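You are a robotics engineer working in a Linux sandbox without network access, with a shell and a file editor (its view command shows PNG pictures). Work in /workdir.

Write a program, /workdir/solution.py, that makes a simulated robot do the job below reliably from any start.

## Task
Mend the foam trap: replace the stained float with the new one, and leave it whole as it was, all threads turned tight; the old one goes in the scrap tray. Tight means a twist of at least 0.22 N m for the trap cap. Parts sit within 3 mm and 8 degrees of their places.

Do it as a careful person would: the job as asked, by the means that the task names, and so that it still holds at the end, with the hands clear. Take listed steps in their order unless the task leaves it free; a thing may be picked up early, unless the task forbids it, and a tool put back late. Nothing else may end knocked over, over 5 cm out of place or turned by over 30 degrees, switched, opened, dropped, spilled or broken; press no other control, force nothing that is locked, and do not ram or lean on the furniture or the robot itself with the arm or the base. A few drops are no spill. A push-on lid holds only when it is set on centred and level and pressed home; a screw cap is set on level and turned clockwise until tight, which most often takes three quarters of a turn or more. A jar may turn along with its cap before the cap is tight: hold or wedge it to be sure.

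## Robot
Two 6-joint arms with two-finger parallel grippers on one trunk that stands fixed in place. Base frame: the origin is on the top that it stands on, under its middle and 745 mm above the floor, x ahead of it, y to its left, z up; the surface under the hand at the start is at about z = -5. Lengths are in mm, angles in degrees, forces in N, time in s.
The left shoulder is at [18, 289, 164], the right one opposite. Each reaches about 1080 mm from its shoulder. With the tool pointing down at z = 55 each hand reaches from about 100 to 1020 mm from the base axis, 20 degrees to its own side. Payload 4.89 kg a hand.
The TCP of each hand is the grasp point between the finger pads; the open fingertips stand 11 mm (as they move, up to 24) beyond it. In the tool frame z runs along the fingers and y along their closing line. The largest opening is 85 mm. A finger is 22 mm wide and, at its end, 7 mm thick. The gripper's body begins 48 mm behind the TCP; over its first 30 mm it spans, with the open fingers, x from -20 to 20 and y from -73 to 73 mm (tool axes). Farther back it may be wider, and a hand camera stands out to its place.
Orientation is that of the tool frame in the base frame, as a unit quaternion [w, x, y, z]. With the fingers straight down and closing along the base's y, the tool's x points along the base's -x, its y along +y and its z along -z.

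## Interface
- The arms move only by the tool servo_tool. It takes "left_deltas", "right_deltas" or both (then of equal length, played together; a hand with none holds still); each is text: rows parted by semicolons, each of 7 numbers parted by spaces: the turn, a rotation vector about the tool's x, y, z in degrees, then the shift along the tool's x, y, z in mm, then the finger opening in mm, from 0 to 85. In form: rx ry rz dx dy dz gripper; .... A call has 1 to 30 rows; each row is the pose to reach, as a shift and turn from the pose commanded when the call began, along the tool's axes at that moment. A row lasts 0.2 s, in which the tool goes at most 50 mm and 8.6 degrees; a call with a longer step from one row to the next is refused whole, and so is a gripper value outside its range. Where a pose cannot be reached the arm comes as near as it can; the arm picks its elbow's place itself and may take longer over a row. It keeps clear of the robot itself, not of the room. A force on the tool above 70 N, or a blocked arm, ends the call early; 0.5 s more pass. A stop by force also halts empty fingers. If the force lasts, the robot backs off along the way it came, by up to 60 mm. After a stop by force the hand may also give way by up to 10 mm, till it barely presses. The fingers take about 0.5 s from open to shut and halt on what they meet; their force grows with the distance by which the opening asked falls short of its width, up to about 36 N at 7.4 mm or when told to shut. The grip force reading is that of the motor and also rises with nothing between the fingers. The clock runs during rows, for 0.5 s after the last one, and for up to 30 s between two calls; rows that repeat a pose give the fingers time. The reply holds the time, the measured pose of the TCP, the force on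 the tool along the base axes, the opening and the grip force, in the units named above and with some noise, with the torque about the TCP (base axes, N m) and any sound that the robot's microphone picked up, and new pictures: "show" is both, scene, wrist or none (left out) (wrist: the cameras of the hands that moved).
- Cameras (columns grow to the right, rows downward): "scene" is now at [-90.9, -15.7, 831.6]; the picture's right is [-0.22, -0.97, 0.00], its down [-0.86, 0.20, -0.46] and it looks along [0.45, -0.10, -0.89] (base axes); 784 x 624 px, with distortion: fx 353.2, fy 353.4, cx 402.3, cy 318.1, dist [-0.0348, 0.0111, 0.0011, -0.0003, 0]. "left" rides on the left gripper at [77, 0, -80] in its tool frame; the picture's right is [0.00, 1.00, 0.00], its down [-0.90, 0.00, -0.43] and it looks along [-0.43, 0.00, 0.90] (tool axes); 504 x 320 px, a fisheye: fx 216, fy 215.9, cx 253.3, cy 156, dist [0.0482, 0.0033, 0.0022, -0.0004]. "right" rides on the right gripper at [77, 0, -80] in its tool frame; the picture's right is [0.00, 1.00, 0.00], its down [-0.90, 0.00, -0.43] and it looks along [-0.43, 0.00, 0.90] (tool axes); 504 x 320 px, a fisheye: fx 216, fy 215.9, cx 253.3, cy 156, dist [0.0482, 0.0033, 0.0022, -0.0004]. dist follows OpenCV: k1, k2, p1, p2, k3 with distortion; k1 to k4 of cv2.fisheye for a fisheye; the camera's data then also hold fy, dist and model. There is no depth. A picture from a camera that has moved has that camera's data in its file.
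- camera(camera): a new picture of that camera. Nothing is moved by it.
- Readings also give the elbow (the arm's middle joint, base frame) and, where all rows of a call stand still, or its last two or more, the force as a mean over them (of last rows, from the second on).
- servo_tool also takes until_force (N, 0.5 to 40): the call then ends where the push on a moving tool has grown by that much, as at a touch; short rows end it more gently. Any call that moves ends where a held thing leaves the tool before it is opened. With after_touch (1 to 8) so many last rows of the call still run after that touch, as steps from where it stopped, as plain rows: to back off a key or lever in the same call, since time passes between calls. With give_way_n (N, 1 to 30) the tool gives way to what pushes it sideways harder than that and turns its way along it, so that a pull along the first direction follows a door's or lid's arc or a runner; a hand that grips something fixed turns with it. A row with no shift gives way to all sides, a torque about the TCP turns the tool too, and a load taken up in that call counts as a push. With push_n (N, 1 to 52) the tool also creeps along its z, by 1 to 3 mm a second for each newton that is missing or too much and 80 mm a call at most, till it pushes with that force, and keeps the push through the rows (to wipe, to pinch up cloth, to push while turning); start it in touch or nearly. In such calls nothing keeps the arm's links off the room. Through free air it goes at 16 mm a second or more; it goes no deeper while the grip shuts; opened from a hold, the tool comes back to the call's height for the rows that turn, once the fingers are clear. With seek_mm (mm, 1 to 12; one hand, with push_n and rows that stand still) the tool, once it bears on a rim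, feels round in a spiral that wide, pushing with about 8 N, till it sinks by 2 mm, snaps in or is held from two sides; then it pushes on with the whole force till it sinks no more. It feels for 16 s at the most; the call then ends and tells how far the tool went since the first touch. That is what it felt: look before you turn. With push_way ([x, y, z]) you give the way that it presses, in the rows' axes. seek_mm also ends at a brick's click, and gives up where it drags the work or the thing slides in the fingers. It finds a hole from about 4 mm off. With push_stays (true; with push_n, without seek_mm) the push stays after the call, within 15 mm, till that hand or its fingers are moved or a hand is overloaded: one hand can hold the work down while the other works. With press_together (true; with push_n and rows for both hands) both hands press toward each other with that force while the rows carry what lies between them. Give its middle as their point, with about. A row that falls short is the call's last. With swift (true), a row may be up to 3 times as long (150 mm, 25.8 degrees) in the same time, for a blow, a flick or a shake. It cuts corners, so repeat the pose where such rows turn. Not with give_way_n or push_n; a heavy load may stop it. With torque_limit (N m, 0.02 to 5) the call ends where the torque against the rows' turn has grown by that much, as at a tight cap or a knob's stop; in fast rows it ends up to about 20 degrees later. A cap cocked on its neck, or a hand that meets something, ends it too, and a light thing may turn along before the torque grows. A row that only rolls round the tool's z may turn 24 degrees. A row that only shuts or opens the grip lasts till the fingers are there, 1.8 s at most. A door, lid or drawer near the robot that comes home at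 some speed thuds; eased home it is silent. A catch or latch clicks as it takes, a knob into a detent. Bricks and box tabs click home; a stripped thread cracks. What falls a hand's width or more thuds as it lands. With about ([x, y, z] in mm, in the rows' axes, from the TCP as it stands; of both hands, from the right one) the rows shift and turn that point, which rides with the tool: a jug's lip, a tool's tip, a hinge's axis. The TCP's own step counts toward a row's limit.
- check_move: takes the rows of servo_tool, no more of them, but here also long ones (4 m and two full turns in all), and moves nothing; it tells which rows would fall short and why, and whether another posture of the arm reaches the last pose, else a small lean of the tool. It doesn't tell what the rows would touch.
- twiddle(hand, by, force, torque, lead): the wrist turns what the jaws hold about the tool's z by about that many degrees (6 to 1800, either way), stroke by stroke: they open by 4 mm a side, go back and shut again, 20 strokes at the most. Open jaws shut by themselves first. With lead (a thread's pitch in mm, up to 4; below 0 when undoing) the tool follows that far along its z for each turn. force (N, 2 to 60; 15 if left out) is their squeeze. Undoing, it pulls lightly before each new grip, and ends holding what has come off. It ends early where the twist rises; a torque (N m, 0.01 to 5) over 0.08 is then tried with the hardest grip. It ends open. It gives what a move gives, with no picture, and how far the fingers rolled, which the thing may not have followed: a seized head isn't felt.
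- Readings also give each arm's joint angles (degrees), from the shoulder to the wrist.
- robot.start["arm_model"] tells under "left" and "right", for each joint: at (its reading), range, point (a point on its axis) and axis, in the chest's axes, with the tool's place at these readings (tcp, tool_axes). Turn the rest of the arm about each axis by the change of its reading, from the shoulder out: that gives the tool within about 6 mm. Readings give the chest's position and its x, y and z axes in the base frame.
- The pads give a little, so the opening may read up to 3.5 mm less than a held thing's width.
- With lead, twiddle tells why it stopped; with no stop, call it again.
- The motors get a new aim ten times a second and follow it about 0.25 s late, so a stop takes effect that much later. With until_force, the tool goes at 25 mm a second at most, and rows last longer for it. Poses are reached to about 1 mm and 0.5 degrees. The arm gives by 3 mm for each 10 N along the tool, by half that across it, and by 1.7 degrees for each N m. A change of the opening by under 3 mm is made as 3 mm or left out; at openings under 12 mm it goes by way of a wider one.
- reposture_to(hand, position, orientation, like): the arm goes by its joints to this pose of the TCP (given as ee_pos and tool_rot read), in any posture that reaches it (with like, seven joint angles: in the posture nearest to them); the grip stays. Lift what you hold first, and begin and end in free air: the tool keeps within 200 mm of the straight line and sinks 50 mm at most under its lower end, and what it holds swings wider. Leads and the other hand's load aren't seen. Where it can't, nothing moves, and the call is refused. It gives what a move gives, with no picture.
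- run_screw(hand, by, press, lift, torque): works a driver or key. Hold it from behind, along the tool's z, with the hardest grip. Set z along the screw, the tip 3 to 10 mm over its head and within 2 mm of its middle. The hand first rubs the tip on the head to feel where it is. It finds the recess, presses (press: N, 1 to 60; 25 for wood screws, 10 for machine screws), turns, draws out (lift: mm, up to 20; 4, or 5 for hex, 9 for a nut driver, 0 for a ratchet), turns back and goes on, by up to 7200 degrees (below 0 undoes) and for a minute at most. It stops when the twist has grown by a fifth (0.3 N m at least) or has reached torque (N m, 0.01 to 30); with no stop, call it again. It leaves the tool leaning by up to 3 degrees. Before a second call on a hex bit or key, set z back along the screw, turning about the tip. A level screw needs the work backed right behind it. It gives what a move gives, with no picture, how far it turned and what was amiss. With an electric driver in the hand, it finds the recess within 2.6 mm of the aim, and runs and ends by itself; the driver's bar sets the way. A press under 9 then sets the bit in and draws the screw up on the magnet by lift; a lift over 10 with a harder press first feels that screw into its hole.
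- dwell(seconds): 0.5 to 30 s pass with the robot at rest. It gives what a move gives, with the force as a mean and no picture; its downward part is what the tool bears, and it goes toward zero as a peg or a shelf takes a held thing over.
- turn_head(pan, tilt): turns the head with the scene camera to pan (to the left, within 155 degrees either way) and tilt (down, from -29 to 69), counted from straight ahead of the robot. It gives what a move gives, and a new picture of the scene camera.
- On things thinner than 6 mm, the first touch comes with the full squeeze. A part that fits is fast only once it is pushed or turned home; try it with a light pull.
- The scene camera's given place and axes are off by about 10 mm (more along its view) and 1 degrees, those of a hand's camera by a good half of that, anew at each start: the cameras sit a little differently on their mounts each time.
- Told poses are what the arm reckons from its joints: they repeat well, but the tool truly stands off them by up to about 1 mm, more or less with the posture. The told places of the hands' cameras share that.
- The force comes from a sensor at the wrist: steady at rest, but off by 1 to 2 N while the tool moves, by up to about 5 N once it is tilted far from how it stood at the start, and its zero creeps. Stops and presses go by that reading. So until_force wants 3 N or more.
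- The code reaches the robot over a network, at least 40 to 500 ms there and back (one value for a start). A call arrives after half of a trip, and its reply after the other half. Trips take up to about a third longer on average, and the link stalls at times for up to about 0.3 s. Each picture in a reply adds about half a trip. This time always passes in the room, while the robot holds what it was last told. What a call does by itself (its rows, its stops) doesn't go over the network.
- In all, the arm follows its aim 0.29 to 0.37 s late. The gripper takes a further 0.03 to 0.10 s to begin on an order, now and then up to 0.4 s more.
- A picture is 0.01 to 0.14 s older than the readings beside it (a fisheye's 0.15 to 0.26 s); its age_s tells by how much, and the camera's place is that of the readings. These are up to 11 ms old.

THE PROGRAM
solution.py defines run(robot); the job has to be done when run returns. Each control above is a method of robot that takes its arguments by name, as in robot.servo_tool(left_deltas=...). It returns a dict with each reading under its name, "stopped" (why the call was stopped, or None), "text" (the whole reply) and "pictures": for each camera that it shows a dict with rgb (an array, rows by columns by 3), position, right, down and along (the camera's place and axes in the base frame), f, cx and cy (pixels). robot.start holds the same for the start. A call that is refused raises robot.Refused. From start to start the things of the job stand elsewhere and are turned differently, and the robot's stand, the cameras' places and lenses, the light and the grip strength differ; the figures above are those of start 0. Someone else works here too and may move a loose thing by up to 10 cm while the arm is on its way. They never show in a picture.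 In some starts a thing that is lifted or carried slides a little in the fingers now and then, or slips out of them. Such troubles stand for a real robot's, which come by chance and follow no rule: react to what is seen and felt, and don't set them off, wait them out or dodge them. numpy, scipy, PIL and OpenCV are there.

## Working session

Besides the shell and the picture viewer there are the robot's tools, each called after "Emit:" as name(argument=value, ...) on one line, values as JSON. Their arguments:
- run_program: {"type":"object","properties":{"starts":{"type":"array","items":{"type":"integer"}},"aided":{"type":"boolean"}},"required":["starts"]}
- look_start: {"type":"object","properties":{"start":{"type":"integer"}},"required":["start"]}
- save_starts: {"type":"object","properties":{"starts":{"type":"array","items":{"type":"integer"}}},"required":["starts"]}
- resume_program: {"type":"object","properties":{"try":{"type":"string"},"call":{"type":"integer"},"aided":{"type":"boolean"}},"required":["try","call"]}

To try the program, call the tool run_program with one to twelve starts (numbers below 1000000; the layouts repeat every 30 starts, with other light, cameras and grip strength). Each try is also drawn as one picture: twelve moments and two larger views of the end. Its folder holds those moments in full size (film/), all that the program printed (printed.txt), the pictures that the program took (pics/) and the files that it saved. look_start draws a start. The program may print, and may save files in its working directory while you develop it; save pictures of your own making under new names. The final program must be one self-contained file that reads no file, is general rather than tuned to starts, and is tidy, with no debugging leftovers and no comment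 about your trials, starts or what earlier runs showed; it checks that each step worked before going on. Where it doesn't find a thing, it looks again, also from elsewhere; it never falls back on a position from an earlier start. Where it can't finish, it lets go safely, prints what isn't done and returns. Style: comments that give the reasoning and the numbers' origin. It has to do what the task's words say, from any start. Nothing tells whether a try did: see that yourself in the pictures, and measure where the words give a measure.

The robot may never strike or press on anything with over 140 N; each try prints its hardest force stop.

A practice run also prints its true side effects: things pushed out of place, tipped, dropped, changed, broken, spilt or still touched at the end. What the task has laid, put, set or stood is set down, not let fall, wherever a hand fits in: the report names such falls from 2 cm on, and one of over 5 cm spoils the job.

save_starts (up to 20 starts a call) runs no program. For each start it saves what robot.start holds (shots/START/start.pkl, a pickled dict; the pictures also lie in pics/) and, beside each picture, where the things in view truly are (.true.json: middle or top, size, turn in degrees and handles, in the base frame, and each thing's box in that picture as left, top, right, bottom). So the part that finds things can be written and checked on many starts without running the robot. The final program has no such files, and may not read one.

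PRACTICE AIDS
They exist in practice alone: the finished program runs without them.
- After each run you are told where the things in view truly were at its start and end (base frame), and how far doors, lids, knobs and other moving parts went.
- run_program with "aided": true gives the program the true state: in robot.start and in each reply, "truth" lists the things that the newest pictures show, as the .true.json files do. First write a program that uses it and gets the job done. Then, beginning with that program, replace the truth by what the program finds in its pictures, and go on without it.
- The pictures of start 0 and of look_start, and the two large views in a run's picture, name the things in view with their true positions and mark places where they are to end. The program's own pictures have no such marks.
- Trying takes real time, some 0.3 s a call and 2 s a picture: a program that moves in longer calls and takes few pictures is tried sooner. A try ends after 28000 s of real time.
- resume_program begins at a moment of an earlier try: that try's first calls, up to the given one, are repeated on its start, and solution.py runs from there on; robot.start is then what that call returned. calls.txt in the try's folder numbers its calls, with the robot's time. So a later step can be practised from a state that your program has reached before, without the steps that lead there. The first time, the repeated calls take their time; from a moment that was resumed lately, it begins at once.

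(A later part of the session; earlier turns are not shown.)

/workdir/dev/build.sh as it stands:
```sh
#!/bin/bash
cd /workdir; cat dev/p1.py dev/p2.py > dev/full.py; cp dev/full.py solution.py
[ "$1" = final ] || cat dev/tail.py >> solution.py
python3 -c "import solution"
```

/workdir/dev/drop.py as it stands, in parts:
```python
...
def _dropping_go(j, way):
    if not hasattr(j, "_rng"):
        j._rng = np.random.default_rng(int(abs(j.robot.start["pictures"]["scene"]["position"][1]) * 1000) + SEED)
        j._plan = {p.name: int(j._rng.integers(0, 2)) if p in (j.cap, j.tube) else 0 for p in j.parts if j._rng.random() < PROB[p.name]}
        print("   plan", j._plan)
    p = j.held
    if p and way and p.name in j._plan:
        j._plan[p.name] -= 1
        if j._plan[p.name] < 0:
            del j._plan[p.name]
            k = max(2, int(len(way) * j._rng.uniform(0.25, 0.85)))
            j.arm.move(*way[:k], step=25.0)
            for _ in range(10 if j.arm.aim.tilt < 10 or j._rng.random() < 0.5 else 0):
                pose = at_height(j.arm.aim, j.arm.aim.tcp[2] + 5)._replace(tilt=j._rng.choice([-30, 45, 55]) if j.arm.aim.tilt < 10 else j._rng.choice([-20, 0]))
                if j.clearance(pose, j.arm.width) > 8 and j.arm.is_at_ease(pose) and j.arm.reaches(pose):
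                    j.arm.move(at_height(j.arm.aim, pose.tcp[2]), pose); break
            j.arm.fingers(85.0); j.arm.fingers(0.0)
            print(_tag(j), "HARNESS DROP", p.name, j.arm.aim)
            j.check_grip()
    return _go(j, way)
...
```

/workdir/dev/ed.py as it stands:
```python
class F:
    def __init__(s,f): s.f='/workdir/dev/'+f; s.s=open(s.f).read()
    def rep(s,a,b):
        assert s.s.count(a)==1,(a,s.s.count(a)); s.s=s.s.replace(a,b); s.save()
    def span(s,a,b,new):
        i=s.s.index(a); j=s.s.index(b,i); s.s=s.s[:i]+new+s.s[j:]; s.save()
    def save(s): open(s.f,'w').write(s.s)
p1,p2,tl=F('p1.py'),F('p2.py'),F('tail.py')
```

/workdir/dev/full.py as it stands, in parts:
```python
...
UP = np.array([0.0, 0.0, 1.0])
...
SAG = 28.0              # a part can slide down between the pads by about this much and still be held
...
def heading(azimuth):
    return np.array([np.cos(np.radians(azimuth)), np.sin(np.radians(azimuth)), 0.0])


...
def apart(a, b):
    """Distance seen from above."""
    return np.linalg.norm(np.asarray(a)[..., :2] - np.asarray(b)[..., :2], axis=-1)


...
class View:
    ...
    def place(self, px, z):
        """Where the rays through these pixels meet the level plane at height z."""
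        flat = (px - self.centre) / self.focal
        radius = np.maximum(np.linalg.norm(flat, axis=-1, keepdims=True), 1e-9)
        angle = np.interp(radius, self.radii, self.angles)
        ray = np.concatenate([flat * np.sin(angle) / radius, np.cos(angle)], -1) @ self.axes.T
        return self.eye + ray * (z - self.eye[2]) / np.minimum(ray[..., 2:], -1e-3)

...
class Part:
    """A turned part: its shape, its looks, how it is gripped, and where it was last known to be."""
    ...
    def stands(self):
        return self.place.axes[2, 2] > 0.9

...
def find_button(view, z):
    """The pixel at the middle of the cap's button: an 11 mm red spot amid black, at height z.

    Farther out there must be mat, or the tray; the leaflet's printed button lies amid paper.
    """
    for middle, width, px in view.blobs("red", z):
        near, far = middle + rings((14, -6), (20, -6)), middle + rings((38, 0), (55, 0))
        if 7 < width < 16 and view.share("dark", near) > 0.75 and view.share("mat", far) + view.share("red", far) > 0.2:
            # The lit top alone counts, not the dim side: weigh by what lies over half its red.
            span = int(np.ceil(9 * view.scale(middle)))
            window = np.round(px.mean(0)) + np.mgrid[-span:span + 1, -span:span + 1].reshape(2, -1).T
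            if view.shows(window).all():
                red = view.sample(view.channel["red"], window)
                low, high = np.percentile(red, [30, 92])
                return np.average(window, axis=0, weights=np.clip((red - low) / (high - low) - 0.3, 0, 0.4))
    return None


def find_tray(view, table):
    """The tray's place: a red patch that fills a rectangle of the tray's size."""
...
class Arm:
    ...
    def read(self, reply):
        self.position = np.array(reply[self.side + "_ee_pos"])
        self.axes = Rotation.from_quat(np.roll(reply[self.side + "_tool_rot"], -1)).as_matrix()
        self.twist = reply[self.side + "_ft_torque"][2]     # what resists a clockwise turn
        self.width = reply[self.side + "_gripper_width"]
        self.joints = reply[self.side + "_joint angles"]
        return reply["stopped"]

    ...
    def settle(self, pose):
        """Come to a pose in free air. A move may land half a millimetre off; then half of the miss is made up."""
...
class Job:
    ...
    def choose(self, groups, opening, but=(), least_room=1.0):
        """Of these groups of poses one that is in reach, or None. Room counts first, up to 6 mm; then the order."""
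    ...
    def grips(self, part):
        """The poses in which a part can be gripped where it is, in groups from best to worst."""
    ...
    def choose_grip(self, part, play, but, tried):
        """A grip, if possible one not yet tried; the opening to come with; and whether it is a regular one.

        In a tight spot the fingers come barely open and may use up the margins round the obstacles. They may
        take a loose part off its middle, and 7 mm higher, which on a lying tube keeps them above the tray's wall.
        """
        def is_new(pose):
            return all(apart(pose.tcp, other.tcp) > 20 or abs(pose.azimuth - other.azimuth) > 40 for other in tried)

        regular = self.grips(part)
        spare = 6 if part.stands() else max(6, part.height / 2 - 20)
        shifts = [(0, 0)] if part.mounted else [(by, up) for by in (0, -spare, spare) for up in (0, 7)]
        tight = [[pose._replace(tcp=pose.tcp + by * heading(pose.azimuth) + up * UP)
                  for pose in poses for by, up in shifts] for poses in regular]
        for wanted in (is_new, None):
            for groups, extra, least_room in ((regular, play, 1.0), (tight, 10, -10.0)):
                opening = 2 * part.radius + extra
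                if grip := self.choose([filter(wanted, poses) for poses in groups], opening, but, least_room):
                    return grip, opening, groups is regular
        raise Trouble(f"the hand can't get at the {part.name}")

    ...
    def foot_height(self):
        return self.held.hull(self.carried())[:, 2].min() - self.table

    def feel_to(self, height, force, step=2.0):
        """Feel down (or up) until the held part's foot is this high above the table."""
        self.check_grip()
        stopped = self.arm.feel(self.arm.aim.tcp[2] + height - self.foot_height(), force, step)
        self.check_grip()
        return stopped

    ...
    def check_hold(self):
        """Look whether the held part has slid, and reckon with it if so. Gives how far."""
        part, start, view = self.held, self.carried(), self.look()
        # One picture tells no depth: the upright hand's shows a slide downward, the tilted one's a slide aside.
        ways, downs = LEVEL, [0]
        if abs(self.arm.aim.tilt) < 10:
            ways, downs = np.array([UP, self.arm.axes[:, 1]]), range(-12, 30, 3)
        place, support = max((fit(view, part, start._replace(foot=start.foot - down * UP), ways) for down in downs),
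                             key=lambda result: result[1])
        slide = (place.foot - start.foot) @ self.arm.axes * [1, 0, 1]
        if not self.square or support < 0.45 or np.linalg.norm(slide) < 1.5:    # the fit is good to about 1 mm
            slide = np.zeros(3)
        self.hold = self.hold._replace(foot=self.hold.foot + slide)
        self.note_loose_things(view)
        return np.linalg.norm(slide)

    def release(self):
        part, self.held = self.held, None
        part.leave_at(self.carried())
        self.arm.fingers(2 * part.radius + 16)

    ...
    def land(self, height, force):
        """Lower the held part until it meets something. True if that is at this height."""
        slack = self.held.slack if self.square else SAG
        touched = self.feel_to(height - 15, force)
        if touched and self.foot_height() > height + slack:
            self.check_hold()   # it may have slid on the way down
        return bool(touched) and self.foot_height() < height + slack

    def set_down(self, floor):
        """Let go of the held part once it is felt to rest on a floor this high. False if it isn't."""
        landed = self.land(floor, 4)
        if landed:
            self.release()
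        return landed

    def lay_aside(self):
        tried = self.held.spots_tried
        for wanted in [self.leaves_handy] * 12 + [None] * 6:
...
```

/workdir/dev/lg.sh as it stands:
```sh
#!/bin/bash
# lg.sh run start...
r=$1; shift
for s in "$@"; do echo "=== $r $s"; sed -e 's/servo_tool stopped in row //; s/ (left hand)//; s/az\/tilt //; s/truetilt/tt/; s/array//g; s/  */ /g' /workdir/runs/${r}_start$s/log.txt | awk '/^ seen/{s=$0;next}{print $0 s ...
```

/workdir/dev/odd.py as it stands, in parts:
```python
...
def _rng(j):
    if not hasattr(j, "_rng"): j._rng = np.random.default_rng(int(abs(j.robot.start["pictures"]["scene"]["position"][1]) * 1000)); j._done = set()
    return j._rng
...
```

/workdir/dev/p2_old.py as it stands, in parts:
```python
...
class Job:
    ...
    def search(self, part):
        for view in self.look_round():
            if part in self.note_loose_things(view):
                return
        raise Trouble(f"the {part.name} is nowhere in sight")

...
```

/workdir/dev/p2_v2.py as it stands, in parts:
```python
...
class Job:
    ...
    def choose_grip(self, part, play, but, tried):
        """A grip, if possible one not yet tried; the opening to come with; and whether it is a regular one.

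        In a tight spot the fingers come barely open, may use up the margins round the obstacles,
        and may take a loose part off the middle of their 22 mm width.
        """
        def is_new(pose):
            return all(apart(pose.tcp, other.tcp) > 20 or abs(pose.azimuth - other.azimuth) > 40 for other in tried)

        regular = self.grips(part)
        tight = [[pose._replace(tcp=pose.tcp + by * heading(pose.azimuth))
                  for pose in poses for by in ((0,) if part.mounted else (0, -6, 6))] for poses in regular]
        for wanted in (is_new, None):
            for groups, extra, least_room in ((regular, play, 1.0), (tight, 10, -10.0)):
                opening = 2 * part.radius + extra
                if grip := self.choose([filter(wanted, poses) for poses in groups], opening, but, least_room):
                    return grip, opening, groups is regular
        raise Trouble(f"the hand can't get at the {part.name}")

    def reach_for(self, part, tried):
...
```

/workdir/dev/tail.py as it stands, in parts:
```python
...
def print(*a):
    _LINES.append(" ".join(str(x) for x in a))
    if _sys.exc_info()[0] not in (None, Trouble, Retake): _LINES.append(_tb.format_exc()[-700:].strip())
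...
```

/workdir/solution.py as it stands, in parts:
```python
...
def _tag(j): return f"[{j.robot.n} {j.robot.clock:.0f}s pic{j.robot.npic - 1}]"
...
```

```bash
cd /workdir; for s in 5 29; do dev/lg.sh 049 $s | sed 's/np.float64//g' | grep -E "===|tube|left the|land|thud" | grep -vE "found|examine" | cut -c1-140 | tail -28; done; for s in 10 13; do dev/lg.sh 049 $s | sed 's/np.float64//g' | grep -A8 "DROP" | cut -c1-130; done
```

```text
[174 319s pic22] land True over -0.2
[195 345s pic27] hold tube slid 27.8 az [165. 0.] mid_t [ 0.5 -0. 58.6] h 0.5 w 52.0 ERR [-1. -0.3 -0.9] tt 0
[196 346s pic27] land True over -0.5
The tube has slid too far in the fingers.
[211 362s pic31] hold tube slid 0.0 az [165. 0.] mid_t [-0.1 0. 31.4] h 27.9 w 51.7 ERR [-1.1 0.4 -0.6] tt 0
 [217 370s] servo_tool [316.5, 88.7, 187.6] [0.2, 0.3, -1.1] w 85.2 {'heard': 'thud'}
[218 372s pic31] HARNESS DROP tube Pose(tcp=([317. , 88.8, 187.5]), azimuth=(148.33333333333334), tilt=np.int64(55))
The tube has slipped out of the fingers.
[245 410s pic36] hold tube slid 0.0 az [249.5 -30. ] mid_t [-16.3 0. 31.6] h 27.2 w 52.9 UNSQUARE ERR [-0.1 -1.4 -0.3] tt 90
[250 417s pic37] hold tube slid 0.0 az [240. 59.9] mid_t [-16.3 0. 31.6] h 61.0 w 51.7 UNSQUARE ERR [ -9.5 -16.8 -6.3] tt 45
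[252 425s pic37] land True over -0.1
[277 460s pic42] hold tube slid 0.0 az [ 56.8 -30. ] mid_t [-16.6 0. 31.1] h 27.7 w 52.4 UNSQUARE ERR [-0.5 0.2 -0.8] tt 90
[282 466s pic43] hold tube slid 0.0 az [90. 59.8] mid_t [-16.6 0. 31.1] h 60.6 w 51.7 UNSQUARE ERR [-0.9 19.2 -4.9] tt 138
[284 474s pic43] land True over 1.1
[306 505s pic48] hold tube slid 0.0 az [269.4 -30. ] mid_t [-16.2 -0. 31.1] h 27.4 w 51.7 UNSQUARE ERR [-1.1 -2.2 -0.1] tt 90
[311 511s pic49] hold tube slid 0.0 az [255. 60.] mid_t [-16.2 -0. 31.1] h 60.9 w 51.7 UNSQUARE ERR [ -4.9 -16.9 -3.5] tt 44
[313 519s pic49] land True over 2.7
[338 553s pic54] hold tube slid 0.0 az [ 76. -30.] mid_t [-16.5 -0. 31.4] h 27.1 w 51.7 UNSQUARE ERR [-0.5 0.7 -1.4] tt 90
[344 561s pic55] hold tube slid 0.0 az [105. 60.1] mid_t [-16.5 -0. 31.4] h 60.4 w 51.2 UNSQUARE ERR [-5. 16.6 -5. ] tt 136
[346 569s pic55] land True over 1.2
[368 599s pic60] hold tube slid 0.0 az [285.2 -30. ] mid_t [-17.1 0. 31.1] h 28.2 w 51.7 UNSQUARE ERR [-1. -1.2 -0.2] tt 90
 [371 604s] 19: the held thing left the tool [499.5, 251.8, 134.5] [-1.7, 0.4, 0.5] w 1.2 
The tube has slipped out of the fingers.
[395 638s pic65] hold tube slid 0.0 az [ 76.4 -30. ] mid_t [-16.9 -0. 31.1] h 27.8 w 51.7 UNSQUARE ERR [-0.2 0.2 -0.7] tt 90
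[400 645s pic66] hold tube slid 0.0 az [135. 60.] mid_t [-16.9 -0. 31.1] h 60.8 w 51.7 UNSQUARE ERR [-12.9 11.8 -5.7] tt 44
 [401 647s] 10: the held thing left the tool [553.3, 371.9, 115.4] [0.6, 0.0, -0.8] w 9.5 
The tube has slipped out of the fingers.
Stopped: the tube doesn't come to its place. Not done: putting the tube back; screwing the cap on tight; making sure that the stained float 
[103 199s pic13] hold tube slid 0.0 az [135. 0.] mid_t [ 0.5 0. 31.5] h 166.4 w 52.3 ERR [-0.4 0.4 0. ] tt 0
[108 205s pic14] hold tube slid 0.0 az [150. 0.] mid_t [ 0.5 0. 31.5] h 60.9 w 52.3 ERR [-0.2 -0.2 -0.5] tt 0
[110 213s pic14] land True over -0.2
[131 248s pic17] land True over 0.2
[159 298s pic22] land True over -0.3
[183 327s pic27] hold tube slid 0.0 az [150. 0.] mid_t [ 0.2 0. 31.6] h 27.8 w 52.3 ERR [-0.6 0.2 0.4] tt 0
[190 335s pic27] HARNESS DROP tube Pose(tcp=([392.4, 65.8, 105.4]), azimuth=(147.0), tilt=np.int64(45))
The tube has slipped out of the fingers.
[217 369s pic32] hold tube slid 0.0 az [149.7 -30. ] mid_t [-16.7 -0. 31.5] h 27.9 w 51.9 UNSQUARE ERR [ 0.1 -0.5 -0.4] tt 90
[225 378s pic33] hold tube slid 0.0 az [120. 60.1] mid_t [-16.7 -0. 31.5] h 60.9 w 51.1 UNSQUARE ERR [-8.8 13.9 -4.4] tt 140
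[227 386s pic33] land True over 1.4
[255 423s pic38] hold tube slid 0.0 az [300.2 -30. ] mid_t [-16.7 0. 31.4] h 28.2 w 51.5 UNSQUARE ERR [ 0.3 -0.8 0.8] tt 90
[262 431s pic39] hold tube slid 0.0 az [270. 59.7] mid_t [-16.7 0. 31.4] h 60.4 w 51.1 UNSQUARE ERR [ -0.1 -15.8 -3.9] tt 42
[264 439s pic39] land True over 1.4
[292 475s pic44] hold tube slid 0.0 az [ 94.5 -30. ] mid_t [-16.3 0. 30.5] h 28.2 w 52.3 UNSQUARE ERR [0.7 2.1 0.3] tt 90
[300 485s pic45] hold tube slid 0.0 az [105. 60.5] mid_t [-16.3 0. 30.5] h 60.9 w 51.9 UNSQUARE ERR [-4.6 15.5 -4.4] tt 137
[302 493s pic45] land True over 0.5
[327 526s pic50] hold tube slid 0.0 az [282.5 -30. ] mid_t [-16. 0. 31.9] h 27.1 w 51.9 UNSQUARE ERR [ 0.2 -0.9 -0.3] tt 90
[335 536s pic51] hold tube slid 0.0 az [255. 59.8] mid_t [-16. 0. 31.9] h 60.6 w 51.1 UNSQUARE ERR [ -4.1 -15.6 -3.6] tt 41
[337 544s pic51] land True over 2.0
[359 573s pic56] hold tube slid 0.0 az [ 75.6 -30. ] mid_t [-16.5 -0. 31.7] h 27.4 w 52.3 UNSQUARE ERR [1.6 1.6 0. ] tt 90
[368 586s pic57] hold tube slid 0.0 az [180. 60.1] mid_t [-16.5 -0. 31.7] h 61.3 w 51.9 UNSQUARE ERR [-3.8 -0.2 1.9] tt 171
[370 593s pic57] land True over 5.0
[385 610s pic61] hold tube slid 0.0 az [180. 0.] mid_t [-0.2 0. 31.2] h 27.4 w 51.9 ERR [ 0.4 -0.3 0. ] tt 180
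[390 617s pic62] hold tube slid 2.0 az [135. 0.2] mid_t [-0.2 0. 33.2] h 166.1 w 51.5 ERR [ 0.8 -0.6 -1.3] tt 180
[394 634s pic62] land True over -1.9
[402 645s pic64] inspect tube True M [281. -9.9 84.2] 
[423 677s pic68] land True over 0.2
[109 209s pic13] HARNESS DROP tube Pose(tcp=([317.4, 34.2, 146.7]), azimuth=(141.66666666666666), tilt=np.int64(45))
The tube has slipped out of the fingers.
[154 246s pic20] examine tube False [299.7 48.4 45. ] ERR [-395.3 -574.6 18.7] tt 90
[169 268s pic24] examine tube False [299.7 48.4 45. ] ERR [-395.3 -574.6 18.7] tt 90
[205 302s pic29] examine tube False [299.7 48.4 45. ] ERR [-395.3 -574.6 18.7] tt 90
[234 324s pic33] examine tube False [299.7 48.4 45. ] ERR [-395.3 -574.6 18.7] tt 90
Stopped: the tube is nowhere in sight. Not done: taking the tube off; scrapping the stained float; putting the new float on the ro
[120 262s pic13] HARNESS DROP tube Pose(tcp=([226.4, -92.9, 140. ]), azimuth=(123.33333333333333), tilt=np.int64(-30))
 [121 264s] servo_tool [226.5, -93.0, 140.7] [0.3, 0.4, -0.1] w 85.2 {'heard': 'thud, thud'}
The tube has slipped out of the fingers.
[146 298s pic18] examine tube False [ 235.2 -106.1 45. ] ERR [1266.2 -82.1 758.4] tt 90
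[184 333s pic23] examine tube False [ 235.2 -106.1 45. ] ERR [1266.2 -82.1 758.4] tt 90
[199 367s pic27] examine tube False [ 235.2 -106.1 45. ] ERR [1266.2 -82.1 758.4] tt 90
[212 397s pic30] examine tube True [ 619.1 -231.5 26. ] [ 1. -0. 0.] ERR [1650.1 -207.5 739.4] tt 90
[212 397s pic30] found tube [ 619.1 -231.5 26. ] [ 1. -0. 0.] ERR [1650.1 -207.5 739.4] tt 90
Stopped: the hand can't get at the tube. Not done: taking the tube off; scrapping the stained float; putting the new float on the 
```

```bash
cd /workdir && cat > /tmp/e.py <<'EOF'
exec(open('/workdir/dev/ed.py').read())
p2.span('''        In a tight spot the fingers come barely open''','''        for wanted in (is_new''','''        In a tight spot the fingers come barely open, may use up the margins round the obstacles,
        and may take a loose part off the middle of their 22 mm width.
        """
        def is_new(pose):
            return all(apart(pose.tcp, other.tcp) > 20 or abs(pose.azimuth - other.azimuth) > 40 for other in tried)

        def shifted(pose):
            shifts = [(0, 0)] if part.mounted else [(0, 0), (-6, 0), (6, 0)]
            if part is self.tube and not part.stands() and abs(pose.tilt) < 20:
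                # Above the tray's wall, or near an end: enough to carry it flat, though not to turn it.
                shifts += [(0, 7), (-25, 7), (25, 7)]
            return [pose._replace(tcp=pose.tcp + by * heading(pose.azimuth) + up * UP) for by, up in shifts]

        regular = self.grips(part)
        tight = [list(chain(*map(shifted, poses))) for poses in regular]
''')
EOF
python3 /tmp/e.py && dev/build.sh && awk 'length>120' dev/full.py; grep -n "def choose_grip" -A27 dev/p2.py; cat dev/drop.py >> solution.py && sed -i 's/j._rng.choice(\[-30, 45, 55\])/j._rng.choice([-20, 20])/' solution.py && cat >> solution.py <<'EOF'
SEED = 6
PROB = {"cap": 0.0, "tube": 1.0, "stained float": 0.0, "new float": 0.0}
_cg = Job.choose_grip
def _once_high(j, part, play, but, tried):
    if part is j.tube and not part.stands() and not hasattr(j, "_did"):
        j._did = True
        g = [[p._replace(tcp=p.tcp + 25 * heading(p.azimuth) + 7 * UP) for p in ps] for ps in j.grips(part)[2:5]]
        grip = j.choose(g, 62, but, -10)
        if grip: return grip, 62, False
    return _cg(j, part, play, but, tried)
Job.choose_grip = _once_high
EOF
python3 -c "import solution"
```

```text
588:    def choose_grip(self, part, play, but, tried):
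589-        """A grip, if possible one not yet tried; the opening to come with; and whether it is a regular one.
590-
591-        In a tight spot the fingers come barely open, may use up the margins round the obstacles,
592-        and may take a loose part off the middle of their 22 mm width.
593-        """
594-        def is_new(pose):
595-            return all(apart(pose.tcp, other.tcp) > 20 or abs(pose.azimuth - other.azimuth) > 40 for other in tried)
596-
597-        def shifted(pose):
598-            shifts = [(0, 0)] if part.mounted else [(0, 0), (-6, 0), (6, 0)]
599-            if part is self.tube and not part.stands() and abs(pose.tilt) < 20:
600-                # Above the tray's wall, or near an end: enough to carry it flat, though not to turn it.
601-                shifts += [(0, 7), (-25, 7), (25, 7)]
602-            return [pose._replace(tcp=pose.tcp + by * heading(pose.azimuth) + up * UP) for by, up in shifts]
603-
604-        regular = self.grips(part)
605-        tight = [list(chain(*map(shifted, poses))) for poses in regular]
606-        for wanted in (is_new, None):
607-            for groups, extra, least_room in ((regular, play, 1.0), (tight, 10, -10.0)):
608-                opening = 2 * part.radius + extra
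609-                if grip := self.choose([filter(wanted, poses) for poses in groups], opening, but, least_room):
610-                    return grip, opening, groups is regular
611-        raise Trouble(f"the hand can't get at the {part.name}")
612-
613-    def reach_for(self, part, tried):
614-        """Bring the open fingers round a part. False if it isn't where it was thought to be.
615-
```

Emit:
run_program(starts=[5,10,13,29], aided=true)

```text
start 5: the program ran to its end; ended at 1389 s after 924 calls; force stops 0; side effects: none; picture: runs/050_start5/film.png
truly, at the start (base frame, mm): new float middle [194.0, 23.0, 16.0], turned -8.0 degrees; sight tube middle [296.0, 20.0, 84.0], turned -92.0 degrees; trap cap middle [296.0, 20.0, 139.0], turned -92.0 degrees; stained float middle [296.0, 20.0, 65.0], turned -92.0 degrees; scrap tray top [282.0, -250.0, 3.0], turned -82.0 degrees; beer line spares box middle [693.0, -461.0, 44.0], turned -85.0 degrees
truly, at the end (base frame, mm): new float middle [297.0, 19.0, 65.0], turned 3.0 degrees; sight tube middle [526.0, 565.0, 25.0], turned 118.0 degrees; trap cap middle [406.0, -96.0, 14.0], turned 149.0 degrees; stained float middle [280.0, -256.0, 20.0], turned -100.0 degrees; scrap tray top [282.0, -250.0, 3.0], turned -82.0 degrees
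The tube has slipped out of the fingers.
The tube has slipped out of the fingers.
Stopped: there is no free place for the tube. Not done: putting the tube back; screwing the cap on tight; making sure that the stained float is in the tray.

start 10: the program ran to its end; ended at 674 s after 393 calls; force stops 0; side effects: none; picture: runs/050_start10/film.png
truly, at the start (base frame, mm): new float middle [323.0, 220.0, 13.0], turned -12.0 degrees; sight tube middle [283.0, -30.0, 82.0], turned -93.0 degrees; trap cap middle [283.0, -30.0, 136.0], turned -93.0 degrees; stained float middle [283.0, -30.0, 62.0], turned -93.0 degrees; scrap tray top [348.0, -198.0, 1.0], turned -63.0 degrees; leaflet middle [573.0, -134.0, 129.0], turned -87.0 degrees; scrap tray middle [348.0, -198.0, 8.0], turned -63.0 degrees; beer line spares box middle [670.0, -519.0, 42.0], turned -86.0 degrees
truly, at the end (base frame, mm): new float middle [283.0, -30.0, 62.0], turned -28.0 degrees; sight tube middle [284.0, -30.0, 82.0], turned 80.0 degrees; trap cap middle [283.0, -30.0, 136.0], turned 171.0 degrees; stained float middle [337.0, -189.0, 17.0], turned -125.0 degrees; scrap tray top [348.0, -198.0, 1.0], turned -63.0 degrees; scrap tray middle [348.0, -198.0, 8.0], turned -63.0 degrees; leaflet middle [573.0, -134.0, 129.0], turned -87.0 degrees
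The tube has slipped out of the fingers.
The trap is whole and tight with the new float in it; the stained one is in the tray.

start 13: the program ran to its end; ended at 759 s after 360 calls; force stops 0; side effects: none; picture: runs/050_start13/film.png
truly, at the start (base frame, mm): new float middle [387.0, -80.0, 14.0], turned 29.0 degrees; sight tube middle [284.0, 20.0, 83.0], turned -88.0 degrees; trap cap middle [284.0, 20.0, 137.0], turned -88.0 degrees; stained float middle [284.0, 20.0, 63.0], turned -88.0 degrees; scrap tray top [357.0, -195.0, 2.0], turned -101.0 degrees; leaflet middle [616.0, -44.0, 130.0], turned -101.0 degrees; beer line spares box middle [708.0, -438.0, 43.0], turned -81.0 degrees
truly, at the end (base frame, mm): new float middle [284.0, 20.0, 63.0], turned 30.0 degrees; sight tube middle [284.0, 20.0, 83.0], turned -92.0 degrees; trap cap middle [284.0, 20.0, 137.0], turned 162.0 degrees; stained float middle [361.0, -195.0, 18.0], turned -89.0 degrees; scrap tray top [357.0, -195.0, 2.0], turned -101.0 degrees; scrap tray middle [357.0, -195.0, 9.0], turned -101.0 degrees; leaflet middle [616.0, -44.0, 130.0], turned -101.0 degrees
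The tube has slipped out of the fingers.
The trap is whole and tight with the new float in it; the stained one is in the tray.

start 29: the program ran to its end; ended at 612 s after 342 calls; force stops 0; side effects: none; picture: runs/050_start29/film.png
truly, at the start (base frame, mm): new float middle [323.0, 116.0, 13.0], turned 101.0 degrees; sight tube middle [281.0, -10.0, 82.0], turned -91.0 degrees; trap cap middle [281.0, -10.0, 136.0], turned -91.0 degrees; stained float middle [281.0, -10.0, 62.0], turned -91.0 degrees; scrap tray top [261.0, -168.0, 1.0], turned -110.0 degrees; leaflet middle [622.0, -29.0, 129.0], turned -90.0 degrees; beer line spares box middle [680.0, -490.0, 42.0], turned -84.0 degrees
truly, at the end (base frame, mm): new float middle [281.0, -10.0, 62.0], turned 120.0 degrees; sight tube middle [282.0, -10.0, 82.0], turned -104.0 degrees; trap cap middle [281.0, -10.0, 136.0], turned 146.0 degrees; stained float middle [259.0, -172.0, 17.0], turned -122.0 degrees; scrap tray top [261.0, -168.0, 1.0], turned -110.0 degrees; scrap tray middle [261.0, -168.0, 8.0], turned -110.0 degrees; leaflet middle [622.0, -29.0, 129.0], turned -90.0 degrees
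The tube has slipped out of the fingers.
The trap is whole and tight with the new float in it; the stained one is in the tray.
```

```bash
cd /workdir && dev/lg.sh 050 5 | sed 's/np.float64//g' | sed -n '/DROP/,$p' | grep -v "examine" | cut -c1-135 | head -48; dev/lg.sh 050 5 | tail -8 | cut -c1-135
```

```text
[190 340s pic27] HARNESS DROP tube Pose(tcp=([311.3, 72. , 251.8]), azimuth=(145.0), tilt=np.int64(20))
The tube has slipped out of the fingers.
[204 361s pic31] inspect tube False [302.7 77.9 45. ] ERR [ -99.3 -130.1 18.8] tt 90
[217 380s pic35] found tube [403.3 207.1 26. ] [-0.1 1. 0. ] ERR [ 1.3 -0.9 -0.2] tt 90
[227 395s pic36] hold tube slid 0.0 az [273.1 0. ] mid_t [-24.9 0. 16.7] h 28.4 w 51.7 UNSQUARE ERR [-0.8 -2.1 0.2] tt 90
[235 405s pic37] hold tube slid 0.0 az [165. -0.] mid_t [-24.9 0. 16.7] h 61.0 w 51.7 UNSQUARE ERR [-2.7 0.4 -0.2] tt 90
[237 413s pic37] land True over -0.2
[252 430s pic41] found tube [407.9 201.7 26. ] [-1. 0.2 0. ] ERR [-1.1 -2.3 -0.2] tt 90
[266 450s pic42] hold tube slid 0.0 az [165.6 -30. ] mid_t [ 1. 0. 12.2] h 28.4 w 51.7 UNSQUARE ERR [-0.3 -0.5 0.2] tt 90
[271 456s pic43] hold tube slid 0.0 az [180. 59.7] mid_t [ 1. 0. 12.2] h 60.9 w 51.7 UNSQUARE ERR [-0.4 -0.2 -1.2] tt 179
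[273 465s pic43] land True over -0.4
[277 470s pic44] found tube [434.4 249.4 45. ] ERR [-1.6 -0.6 -0.2] tt 180
[290 485s pic47] hold tube slid 0.0 az [180. 0.] mid_t [ 0.4 0. 31. ] h 27.6 w 51.7 ERR [-1.2 -0.1 -0.6] tt 180
[294 490s pic48] hold tube slid 0.0 az [135. 0.] mid_t [ 0.4 0. 31. ] h 166.1 w 51.7 ERR [-6.7 5.3 27.1] tt 179
[302 508s pic49] hold tube slid 21.9 az [135. 0.] mid_t [ 0.3 0. 52.9] h 53.8 w 51.7 ERR [-4.9 4.1 4.7] tt 177
[302 508s pic49] land False over 13.8
[306 512s pic50] hold tube slid 0.0 az [135. 0.] mid_t [ 0.3 0. 52.9] h 52.4 w 51.7 ERR [-4.2 3.8 4.3] tt 176
[306 512s pic50] land False over 12.4
[313 521s pic51] hold tube slid 0.0 az [135. 0.] mid_t [ 0.3 0. 52.9] h 46.6 w 51.7 ERR [-3.5 2.9 4.6] tt 175
[313 521s pic51] land False over 6.6
[318 528s pic52] hold tube slid 0.0 az [135. 0.] mid_t [ 0.3 0. 52.9] h 46.7 w 51.7 ERR [-3.9 3.2 4.6] tt 175
[318 528s pic52] land False over 6.7
[322 533s pic53] hold tube slid 0.0 az [135. 0.] mid_t [ 0.3 0. 52.9] h 46.4 w 51.7 ERR [-3.6 3.5 4.4] tt 176
[322 533s pic53] land False over 6.4
[329 542s pic54] hold tube slid 0.0 az [135. 0.] mid_t [ 0.3 0. 52.9] h 46.6 w 51.7 ERR [-4. 2.5 4.7] tt 175
[329 542s pic54] land False over 6.6
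[336 550s pic55] hold tube slid 0.0 az [135. 0.] mid_t [ 0.3 0. 52.9] h 46.8 w 51.7 ERR [-3.9 3.2 4.7] tt 174
[336 550s pic55] land False over 6.8
[341 556s pic56] hold tube slid 0.0 az [135. 0.] mid_t [ 0.3 0. 52.9] h 46.8 w 51.7 ERR [-2.9 3. 3.8] tt 174
[341 556s pic56] land False over 6.8
[345 562s pic57] hold tube slid 0.0 az [135. 0.] mid_t [ 0.3 0. 52.9] h 46.6 w 51.7 ERR [-3. 3.4 4.6] tt 175
[345 562s pic57] land False over 6.6
[349 567s pic58] hold tube slid 0.0 az [135. 0.] mid_t [ 0.3 0. 52.9] h 46.4 w 51.7 ERR [-3.8 3.2 4.3] tt 176
[349 567s pic58] land False over 6.4
[356 576s pic59] hold tube slid 0.0 az [135. 0.] mid_t [ 0.3 0. 52.9] h 46.0 w 51.7 ERR [-4.1 4.1 3.9] tt 176
[356 576s pic59] land False over 6.0
[363 584s pic60] hold tube slid 0.0 az [135. 0.] mid_t [ 0.3 0. 52.9] h 45.7 w 51.7 ERR [-4.4 4.5 4.6] tt 177
[363 584s pic60] land False over 5.7
[367 589s pic61] hold tube slid 0.0 az [135. 0.] mid_t [ 0.3 0. 52.9] h 53.6 w 51.7 ERR [-4.1 3.7 4.5] tt 176
[367 589s pic61] land False over 13.6
[374 597s pic62] hold tube slid 0.0 az [135. 0.] mid_t [ 0.3 0. 52.9] h 53.7 w 51.7 ERR [-3.8 3.6 3.6] tt 176
[374 597s pic62] land False over 13.7
[380 604s pic63] hold tube slid 0.0 az [135. 0.] mid_t [ 0.3 0. 52.9] h 52.8 w 51.7 ERR [-4. 4.1 3.7] tt 176
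[380 604s pic63] land False over 12.8
[384 609s pic64] hold tube slid 0.0 az [135. 0.] mid_t [ 0.3 0. 52.9] h 52.2 w 51.7 ERR [-3.9 4. 4.1] tt 176
[384 609s pic64] land False over 12.2
[390 616s pic65] hold tube slid 0.0 az [135. 0.] mid_t [ 0.3 0. 52.9] h 50.9 w 51.7 ERR [-3.4 3.2 3.9] tt 175
[390 616s pic65] land False over 10.9
[903 1358s pic170] land False over 7.2
[908 1363s pic171] hold tube slid 0.0 az [225. 0.1] mid_t [-0.2 0. 55.7] h 61.3 w 51.2 ERR [-4.4 -5. 5.2] tt 5
[911 1371s pic172] hold tube slid 0.0 az [225. 0.1] mid_t [-0.2 0. 55.7] h 7.4 w 51.2 ERR [-5. -4.4 5.3] tt 5
[911 1371s pic172] land False over 7.4
[916 1375s pic173] hold tube slid 0.0 az [225. 0.1] mid_t [-0.2 0. 55.7] h 60.8 w 51.2 ERR [-4.3 -5.1 4.7] tt 5
[919 1383s pic174] hold tube slid 0.0 az [225. 0.1] mid_t [-0.2 0. 55.7] h 7.2 w 51.2 ERR [-4.2 -4.8 5.1] tt 5
[919 1383s pic174] land False over 7.2
 [922 1386s] 10: the held thing left the tool [585.1, 595.1, 161.0] [0.7, 0.8, -1.0] w 7.7 
```

```bash
cd /workdir && cat > /tmp/e.py <<'EOF'
exec(open('/workdir/dev/ed.py').read())
p2.rep('''        slack = self.held.slack if self.square else SAG
''','''        slack = self.held.slack if self.square else SAG + Part.slack
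''')
p2.rep('''        if touched and self.foot_height() > height + slack:
            self.check_hold()   # it may have slid on the way down
''','''        if touched and self.foot_height() > height + slack and self.check_hold() > 8:
            self.square = False     # after sliding so far, it may hang askew as well
''')
p2.rep('''        if landed:
            self.release()
        return landed
''','''        if landed:
            self.release()
        else:
            self.square = False     # either something is under it, or it has slid unseen
        return landed
''')
p2.rep('''                return None
            # Up off''','''                return None
            if not self.square:
                break
            # Up off''')
EOF
python3 /tmp/e.py && dev/build.sh && awk 'length>120' dev/full.py
grep -hE "hold .* slid [1-9]" runs/0[345]*_start*/log.txt | awk '{for(i=1;i<=NF;i++) if($i=="slid") print $5, $(i+1)}' | sort | awk '{a[$1]=a[$1]" "$2} END{for(k in a) print k,a[k]}' | cut -c1-600
echo; echo "undetected or mis-measured holds in aided runs:"; grep -E "hold .*ERR" runs/0[345]*_start*/log.txt | grep -v UNSQUARE | grep -v 050_start5 | python3 -c "
import sys,re,numpy as np
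n=0
for l in sys.stdin:
    n+=1
    e=np.array(re.search(r'ERR \[(.*?)\]',l).group(1).split(),float)
    if np.linalg.norm(e)>3.5: print(re.sub(' +',' ',l.replace('runs/','').replace('/log.txt',''))[:150].strip())
print(n)"; cat dev/odd.py
```

```text
cap  1.6 11.2 2.2 2.4 3.3 5.3 6.5
new  1.7 2.3
tube  1.6 1.6 1.6 1.7 1.9 2.0 2.8 20.5 21.9 23.1 26.9 27.8 3.2 3.7 4.4 6.1 8.5 8.7 9.1 9.4 9.7 9.7
stained  1.7 1.8

undetected or mis-measured holds in aided runs:
030_start59:[195 397s pic28] hold new float slid 0.0 az [150. 40.] mid_t [-3.3 -0. 14.2] h 28.0 w 32.8 ERR [-1. 0.7 17.8] tt 4
030_start59:[199 402s pic29] hold new float slid 0.0 az [150. 39.8] mid_t [-3.3 -0. 14.2] h 167.0 w 32.8 ERR [-0.7 0.8 17.8] tt 4
030_start59:[202 409s pic30] hold new float slid 0.0 az [150. 39.8] mid_t [-3.3 -0. 14.2] h 138.2 w 32.8 ERR [-0.5 0.8 17.1] tt 3
030_start59:[209 419s pic31] hold new float slid 0.0 az [150. 39.8] mid_t [-3.3 -0. 14.2] h 138.4 w 32.8 ERR [-1.1 0.8 17.2] tt 3
030_start59:[216 429s pic32] hold new float slid 0.0 az [150. 39.8] mid_t [-3.3 -0. 14.2] h 142.5 w 32.8 ERR [-1.1 0.3 17.4] tt 1
030_start59:[223 440s pic33] hold new float slid 2.3 az [150. 39.8] mid_t [-5.1 -0. 12.7] h 138.0 w 32.8 ERR [ 0.1 -0.6 16.8] tt 1
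030_start59:[230 450s pic34] hold new float slid 0.0 az [150. 39.8] mid_t [-5.1 -0. 12.7] h 141.8 w 32.8 ERR [-1.1 0.4 16.7] tt 12
030_start59:[237 460s pic35] hold new float slid 0.0 az [150. 39.8] mid_t [-5.1 -0. 12.7] h 137.3 w 32.8 ERR [-1. 0.2 16.1] tt 8
030_start59:[243 469s pic36] hold new float slid 0.0 az [150. 39.8] mid_t [-5.1 -0. 12.7] h 138.1 w 32.8 ERR [-0.2 -0.1 16.9] tt 5
030_start59:[250 479s pic37] hold new float slid 0.0 az [150. 39.8] mid_t [-5.1 -0. 12.7] h 138.2 w 32.8 ERR [ 0.1 0.1 16.9] tt 1
030_start59:[257 489s pic38] hold new float slid 0.0 az [150. 39.8] mid_t [-5.1 -0. 12.7] h 139.0 w 32.8 ERR [ 0.5 -0.3 16.9] tt 1
030_start59:[264 499s pic39] hold new float slid 0.0 az [150. 39.8] mid_t [-5.1 -0. 12.7] h 142.9 w 32.8 ERR [-1.2 1.3 16.7] tt 10
030_start59:[271 510s pic40] hold new float slid 0.0 az [150. 39.8] mid_t [-5.1 -0. 12.7] h 143.7 w 32.8 ERR [-1.8 1.5 16.6] tt 11
030_start59:[278 520s pic41] hold new float slid 0.0 az [150. 39.8] mid_t [-5.1 -0. 12.7] h 144.4 w 32.8 ERR [-2.7 1.8 16.2] tt 16
030_start59:[285 530s pic42] hold new float slid 0.0 az [150. 39.8] mid_t [-5.1 -0. 12.7] h 143.7 w 32.8 ERR [-1.6 1.3 16.6] tt 16
030_start59:[292 541s pic43] hold new float slid 0.0 az [150. 39.8] mid_t [-5.1 -0. 12.7] h 137.9 w 32.8 ERR [-1.5 1.2 16.7] tt 9
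030_start59:[299 551s pic44] hold new float slid 0.0 az [150. 39.8] mid_t [-5.1 -0. 12.7] h 138.0 w 32.8 ERR [-0.8 -0.1 16.8] tt 5
030_start59:[306 561s pic45] hold new float slid 0.0 az [150. 39.8] mid_t [-5.1 -0. 12.7] h 138.1 w 32.8 ERR [-0.8 -0.3 17. ] tt 5
030_start59:[313 571s pic46] hold new float slid 0.0 az [150. 39.8] mid_t [-5.1 -0. 12.7] h 137.8 w 32.8 ERR [ 0.4 -0.1 16.5] tt 0
030_start59:[323 588s pic47] hold new float slid 0.0 az [150. 39.8] mid_t [-5.1 -0. 12.7] h 61.1 w 32.8 ERR [ 0.8 -0.2 20. ] tt 2
036_start65:[288 512s pic46] hold cap slid 0.0 az [135. 0.1] mid_t [ 0.3 0. 13.7] h 137.6 w 53.2 ERR [ 2.2 -1.4 -3.4] tt 3
036_start65:[292 518s pic47] hold cap slid 0.0 az [135. 0.1] mid_t [ 0.3 0. 13.7] h 137.5 w 53.2 ERR [ 2.6 -1.8 -2.5] tt 3
036_start65:[299 527s pic48] hold cap slid 0.0 az [135. 0.1] mid_t [ 0.3 0. 13.7] h 136.9 w 53.2 ERR [ 2.2 -2.5 -3. ] tt 2
036_start65:[304 534s pic49] hold cap slid 0.0 az [135. 0.1] mid_t [ 0.3 0. 13.7] h 137.0 w 53.2 ERR [ 2.1 -2.2 -2.9] tt 1
036_start65:[311 543s pic50] hold cap slid 0.0 az [135. 0.1] mid_t [ 0.3 0. 13.7] h 136.4 w 52.8 ERR [ 3. -2.8 -3.5] tt 1
036_start65:[318 552s pic51] hold cap slid 0.0 az [135. 0.1] mid_t [ 0.3 0. 13.7] h 136.2 w 52.8 ERR [ 3. -3. -3.7] tt 0
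036_start65:[323 559s pic52] hold cap slid 0.0 az [135. 0.1] mid_t [ 0.3 0. 13.7] h 136.4 w 52.8 ERR [ 2.7 -3. -3.5] tt 0
036_start65:[330 569s pic53] hold cap slid 0.0 az [135. 0.1] mid_t [ 0.3 0. 13.7] h 136.2 w 52.8 ERR [ 2.6 -3.1 -3.8] tt 0
036_start65:[334 574s pic54] hold cap slid 0.0 az [135. 0.1] mid_t [ 0.3 0. 13.7] h 136.4 w 52.8 ERR [ 2.6 -3.2 -3.6] tt 0
036_start65:[338 580s pic55] hold cap slid 0.0 az [135. 0.1] mid_t [ 0.3 0. 13.7] h 136.3 w 52.8 ERR [ 2.8 -2.9 -3.7] tt 1
036_start65:[343 587s pic56] hold cap slid 0.0 az [135. 0.1] mid_t [ 0.3 0. 13.7] h 136.0 w 52.4 ERR [ 3. -3.1 -4. ] tt 1
036_start65:[348 594s pic57] hold cap slid 0.0 az [135. 0.1] mid_t [ 0.3 0. 13.7] h 136.1 w 52.4 ERR [ 2.7 -3. -3.9] tt 1
036_start65:[355 603s pic58] hold cap slid 0.0 az [135. 0.1] mid_t [ 0.3 0. 13.7] h 136.1 w 52.4 ERR [ 2.6 -2.8 -3.8] tt 1
036_start65:[359 609s pic59] hold cap slid 0.0 az [135. 0.1] mid_t [ 0.3 0. 13.7] h 136.2 w 52.4 ERR [ 2.3 -2.9 -3.7] tt 1
036_start65:[363 615s pic60] hold cap slid 0.0 az [135. 0.1] mid_t [ 0.3 0. 13.7] h 135.2 w 52.4 ERR [ 3.1 -2.7 -3.8] tt 1
040_start90:[216 388s pic32] hold tube slid 23.1 az [120. -0.] mid_t [-0.8 0. 54.5] h 143.7 w 52.0 ERR [-4.3 0.2 2. ] tt 175
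040_start90:[223 402s pic33] hold tube slid 0.0 az [120. -0.] mid_t [-0.8 0. 54.5] h 81.9 w 52.0 ERR [-3.4 -0.1 2.4] tt 175
040_start90:[227 407s pic34] hold tube slid 0.0 az [120. -0.] mid_t [-0.8 0. 54.5] h 81.3 w 52.0 ERR [-3.1 -1. 2. ] tt 176
040_start90:[232 416s pic35] hold tube slid 0.0 az [120. -0.] mid_t [-0.8 0. 54.5] h 53.0 w 52.0 ERR [-3.1 -0.9 2.5] tt 176
040_start90:[236 420s pic36] hold tube slid 0.0 az [120. -0.] mid_t [-0.8 0. 54.5] h 53.0 w 52.0 ERR [-3.4 -0.9 2.5] tt 175
040_start90:[243 429s pic37] hold tube slid 0.0 az [120. -0.] mid_t [-0.8 0. 54.5] h 52.8 w 52.0 ERR [-3.1 -0.8 2.3] tt 176
040_start90:[250 437s pic38] hold tube slid 0.0 az [120. -0.] mid_t [-0.8 0. 54.5] h 52.7 w 52.0 ERR [-2.9 -0.8 2.2] tt 176
040_start90:[254 442s pic39] hold tube slid 0.0 az [120. -0.] mid_t [-0.8 0. 54.5] h 52.8 w 52.0 ERR [-3. -0.8 2.3] tt 176
649

# ======== practice-only: wrong beliefs and withheld grips, to test the retries ========
_grips, _tray, _mount, _tighten = Job.grips, Job.lay_in_tray, Job.mount, Job.tighten
def _rng(j):
    if not hasattr(j, "_rng"): j._rng = np.random.default_rng(int(abs(j.robot.start["pictures"]["scene"]["position"][1]) * 1000)); j._done = set()
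    return j._rng
def _once(j, key):
    _rng(j); new = key not in j._done; j._done.add(key); return new
def _odd_grips(j, p):
    g = _grips(j, p)
    if not p.mounted and _once(j, "grip" + p.name):
        g = g[int(_rng(j).integers(len(p.tilts), len(g))):] + g; print(_tag(j), "HARNESS tilt", p.name, g[0][0].tilt)
    return g
def _odd_tray(j):
    if _once(j, "tray"):
        d = _rng(j).uniform(25, 90) * heading(_rng(j).uniform(-150, 30)); j.tray = j.tray._replace(foot=j.tray.foot + d); print(_tag(j), "HARNESS tray", d)
    return _tray(j)
def _odd_mount(j):
    if j.square and _once(j, "mount" + j.held.name):
        d = _rng(j).uniform(2, 3.5) * heading(_rng(j).uniform(0, 360)); j.trap = j.trap + d; print(_tag(j), "HARNESS trap", j.held.name, d)
        try: return _mount(j)
        finally: j.trap = j.trap - d
    return _mount(j)
Job.grips, Job.lay_in_tray, Job.mount = _odd_grips, _odd_tray, _odd_mount
```

```bash
cd /workdir && cat > /tmp/e.py <<'EOF'
exec(open('/workdir/dev/ed.py').read())
p2.rep('''        if touched and self.foot_height() > height + slack and self.check_hold() > 8:
            self.square = False     # after sliding so far, it may hang askew as well
''','''        if touched and self.foot_height() > height + slack:
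            self.check_hold()   # it may have slid on the way down
''')
p2.rep('''        self.hold = self.hold._replace(foot=self.hold.foot + slide)
''','''        if np.linalg.norm(slide) > 15:
            self.square = False     # held by the fingertips alone, it hangs askew
        self.hold = self.hold._replace(foot=self.hold.foot + slide)
''')
EOF
python3 /tmp/e.py && dev/build.sh && awk 'length>120' dev/full.py
cat > dev/slide.py <<'EOF'

# ======== practice-only: grips that are higher and farther aside than the program believes ========
_close = Job.close_on
def _slid_close(j, p):
    if not hasattr(j, "_rng"):
        j._rng = np.random.default_rng(int(abs(j.robot.start["pictures"]["scene"]["position"][1]) * 1000)); j._done = set()
    if p.mounted or p.name in j._done: return _close(j, p)
    j._done.add(p.name)
    up, side = {"tube": (27, 9), "cap": (12, 4)}.get(p.name, (17, 3))
    d = up * j._rng.uniform(0.75, 1) * UP + side * j._rng.uniform(0.5, 1) * j._rng.choice([-1, 1]) * heading(j.arm.aim.azimuth)
    j.arm.settle(j.arm.aim._replace(tcp=j.arm.aim.tcp + d))
    p.place = p.place._replace(foot=p.place.foot + d)
    print(_tag(j), "HARNESS slide", p.name, d)
    j._blind = True
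    return _close(j, p)
_lift = Job.lift
def _blind_lift(j):
    if not j.__dict__.pop("_blind", False): return _lift(j)
    j.feel_to(j.foot_height() + SAG, 30, step=5.0)
Job.close_on, Job.lift = _slid_close, _blind_lift
EOF
cat dev/slide.py >> solution.py; python3 -c "import solution"
```

```text
(no output)
```

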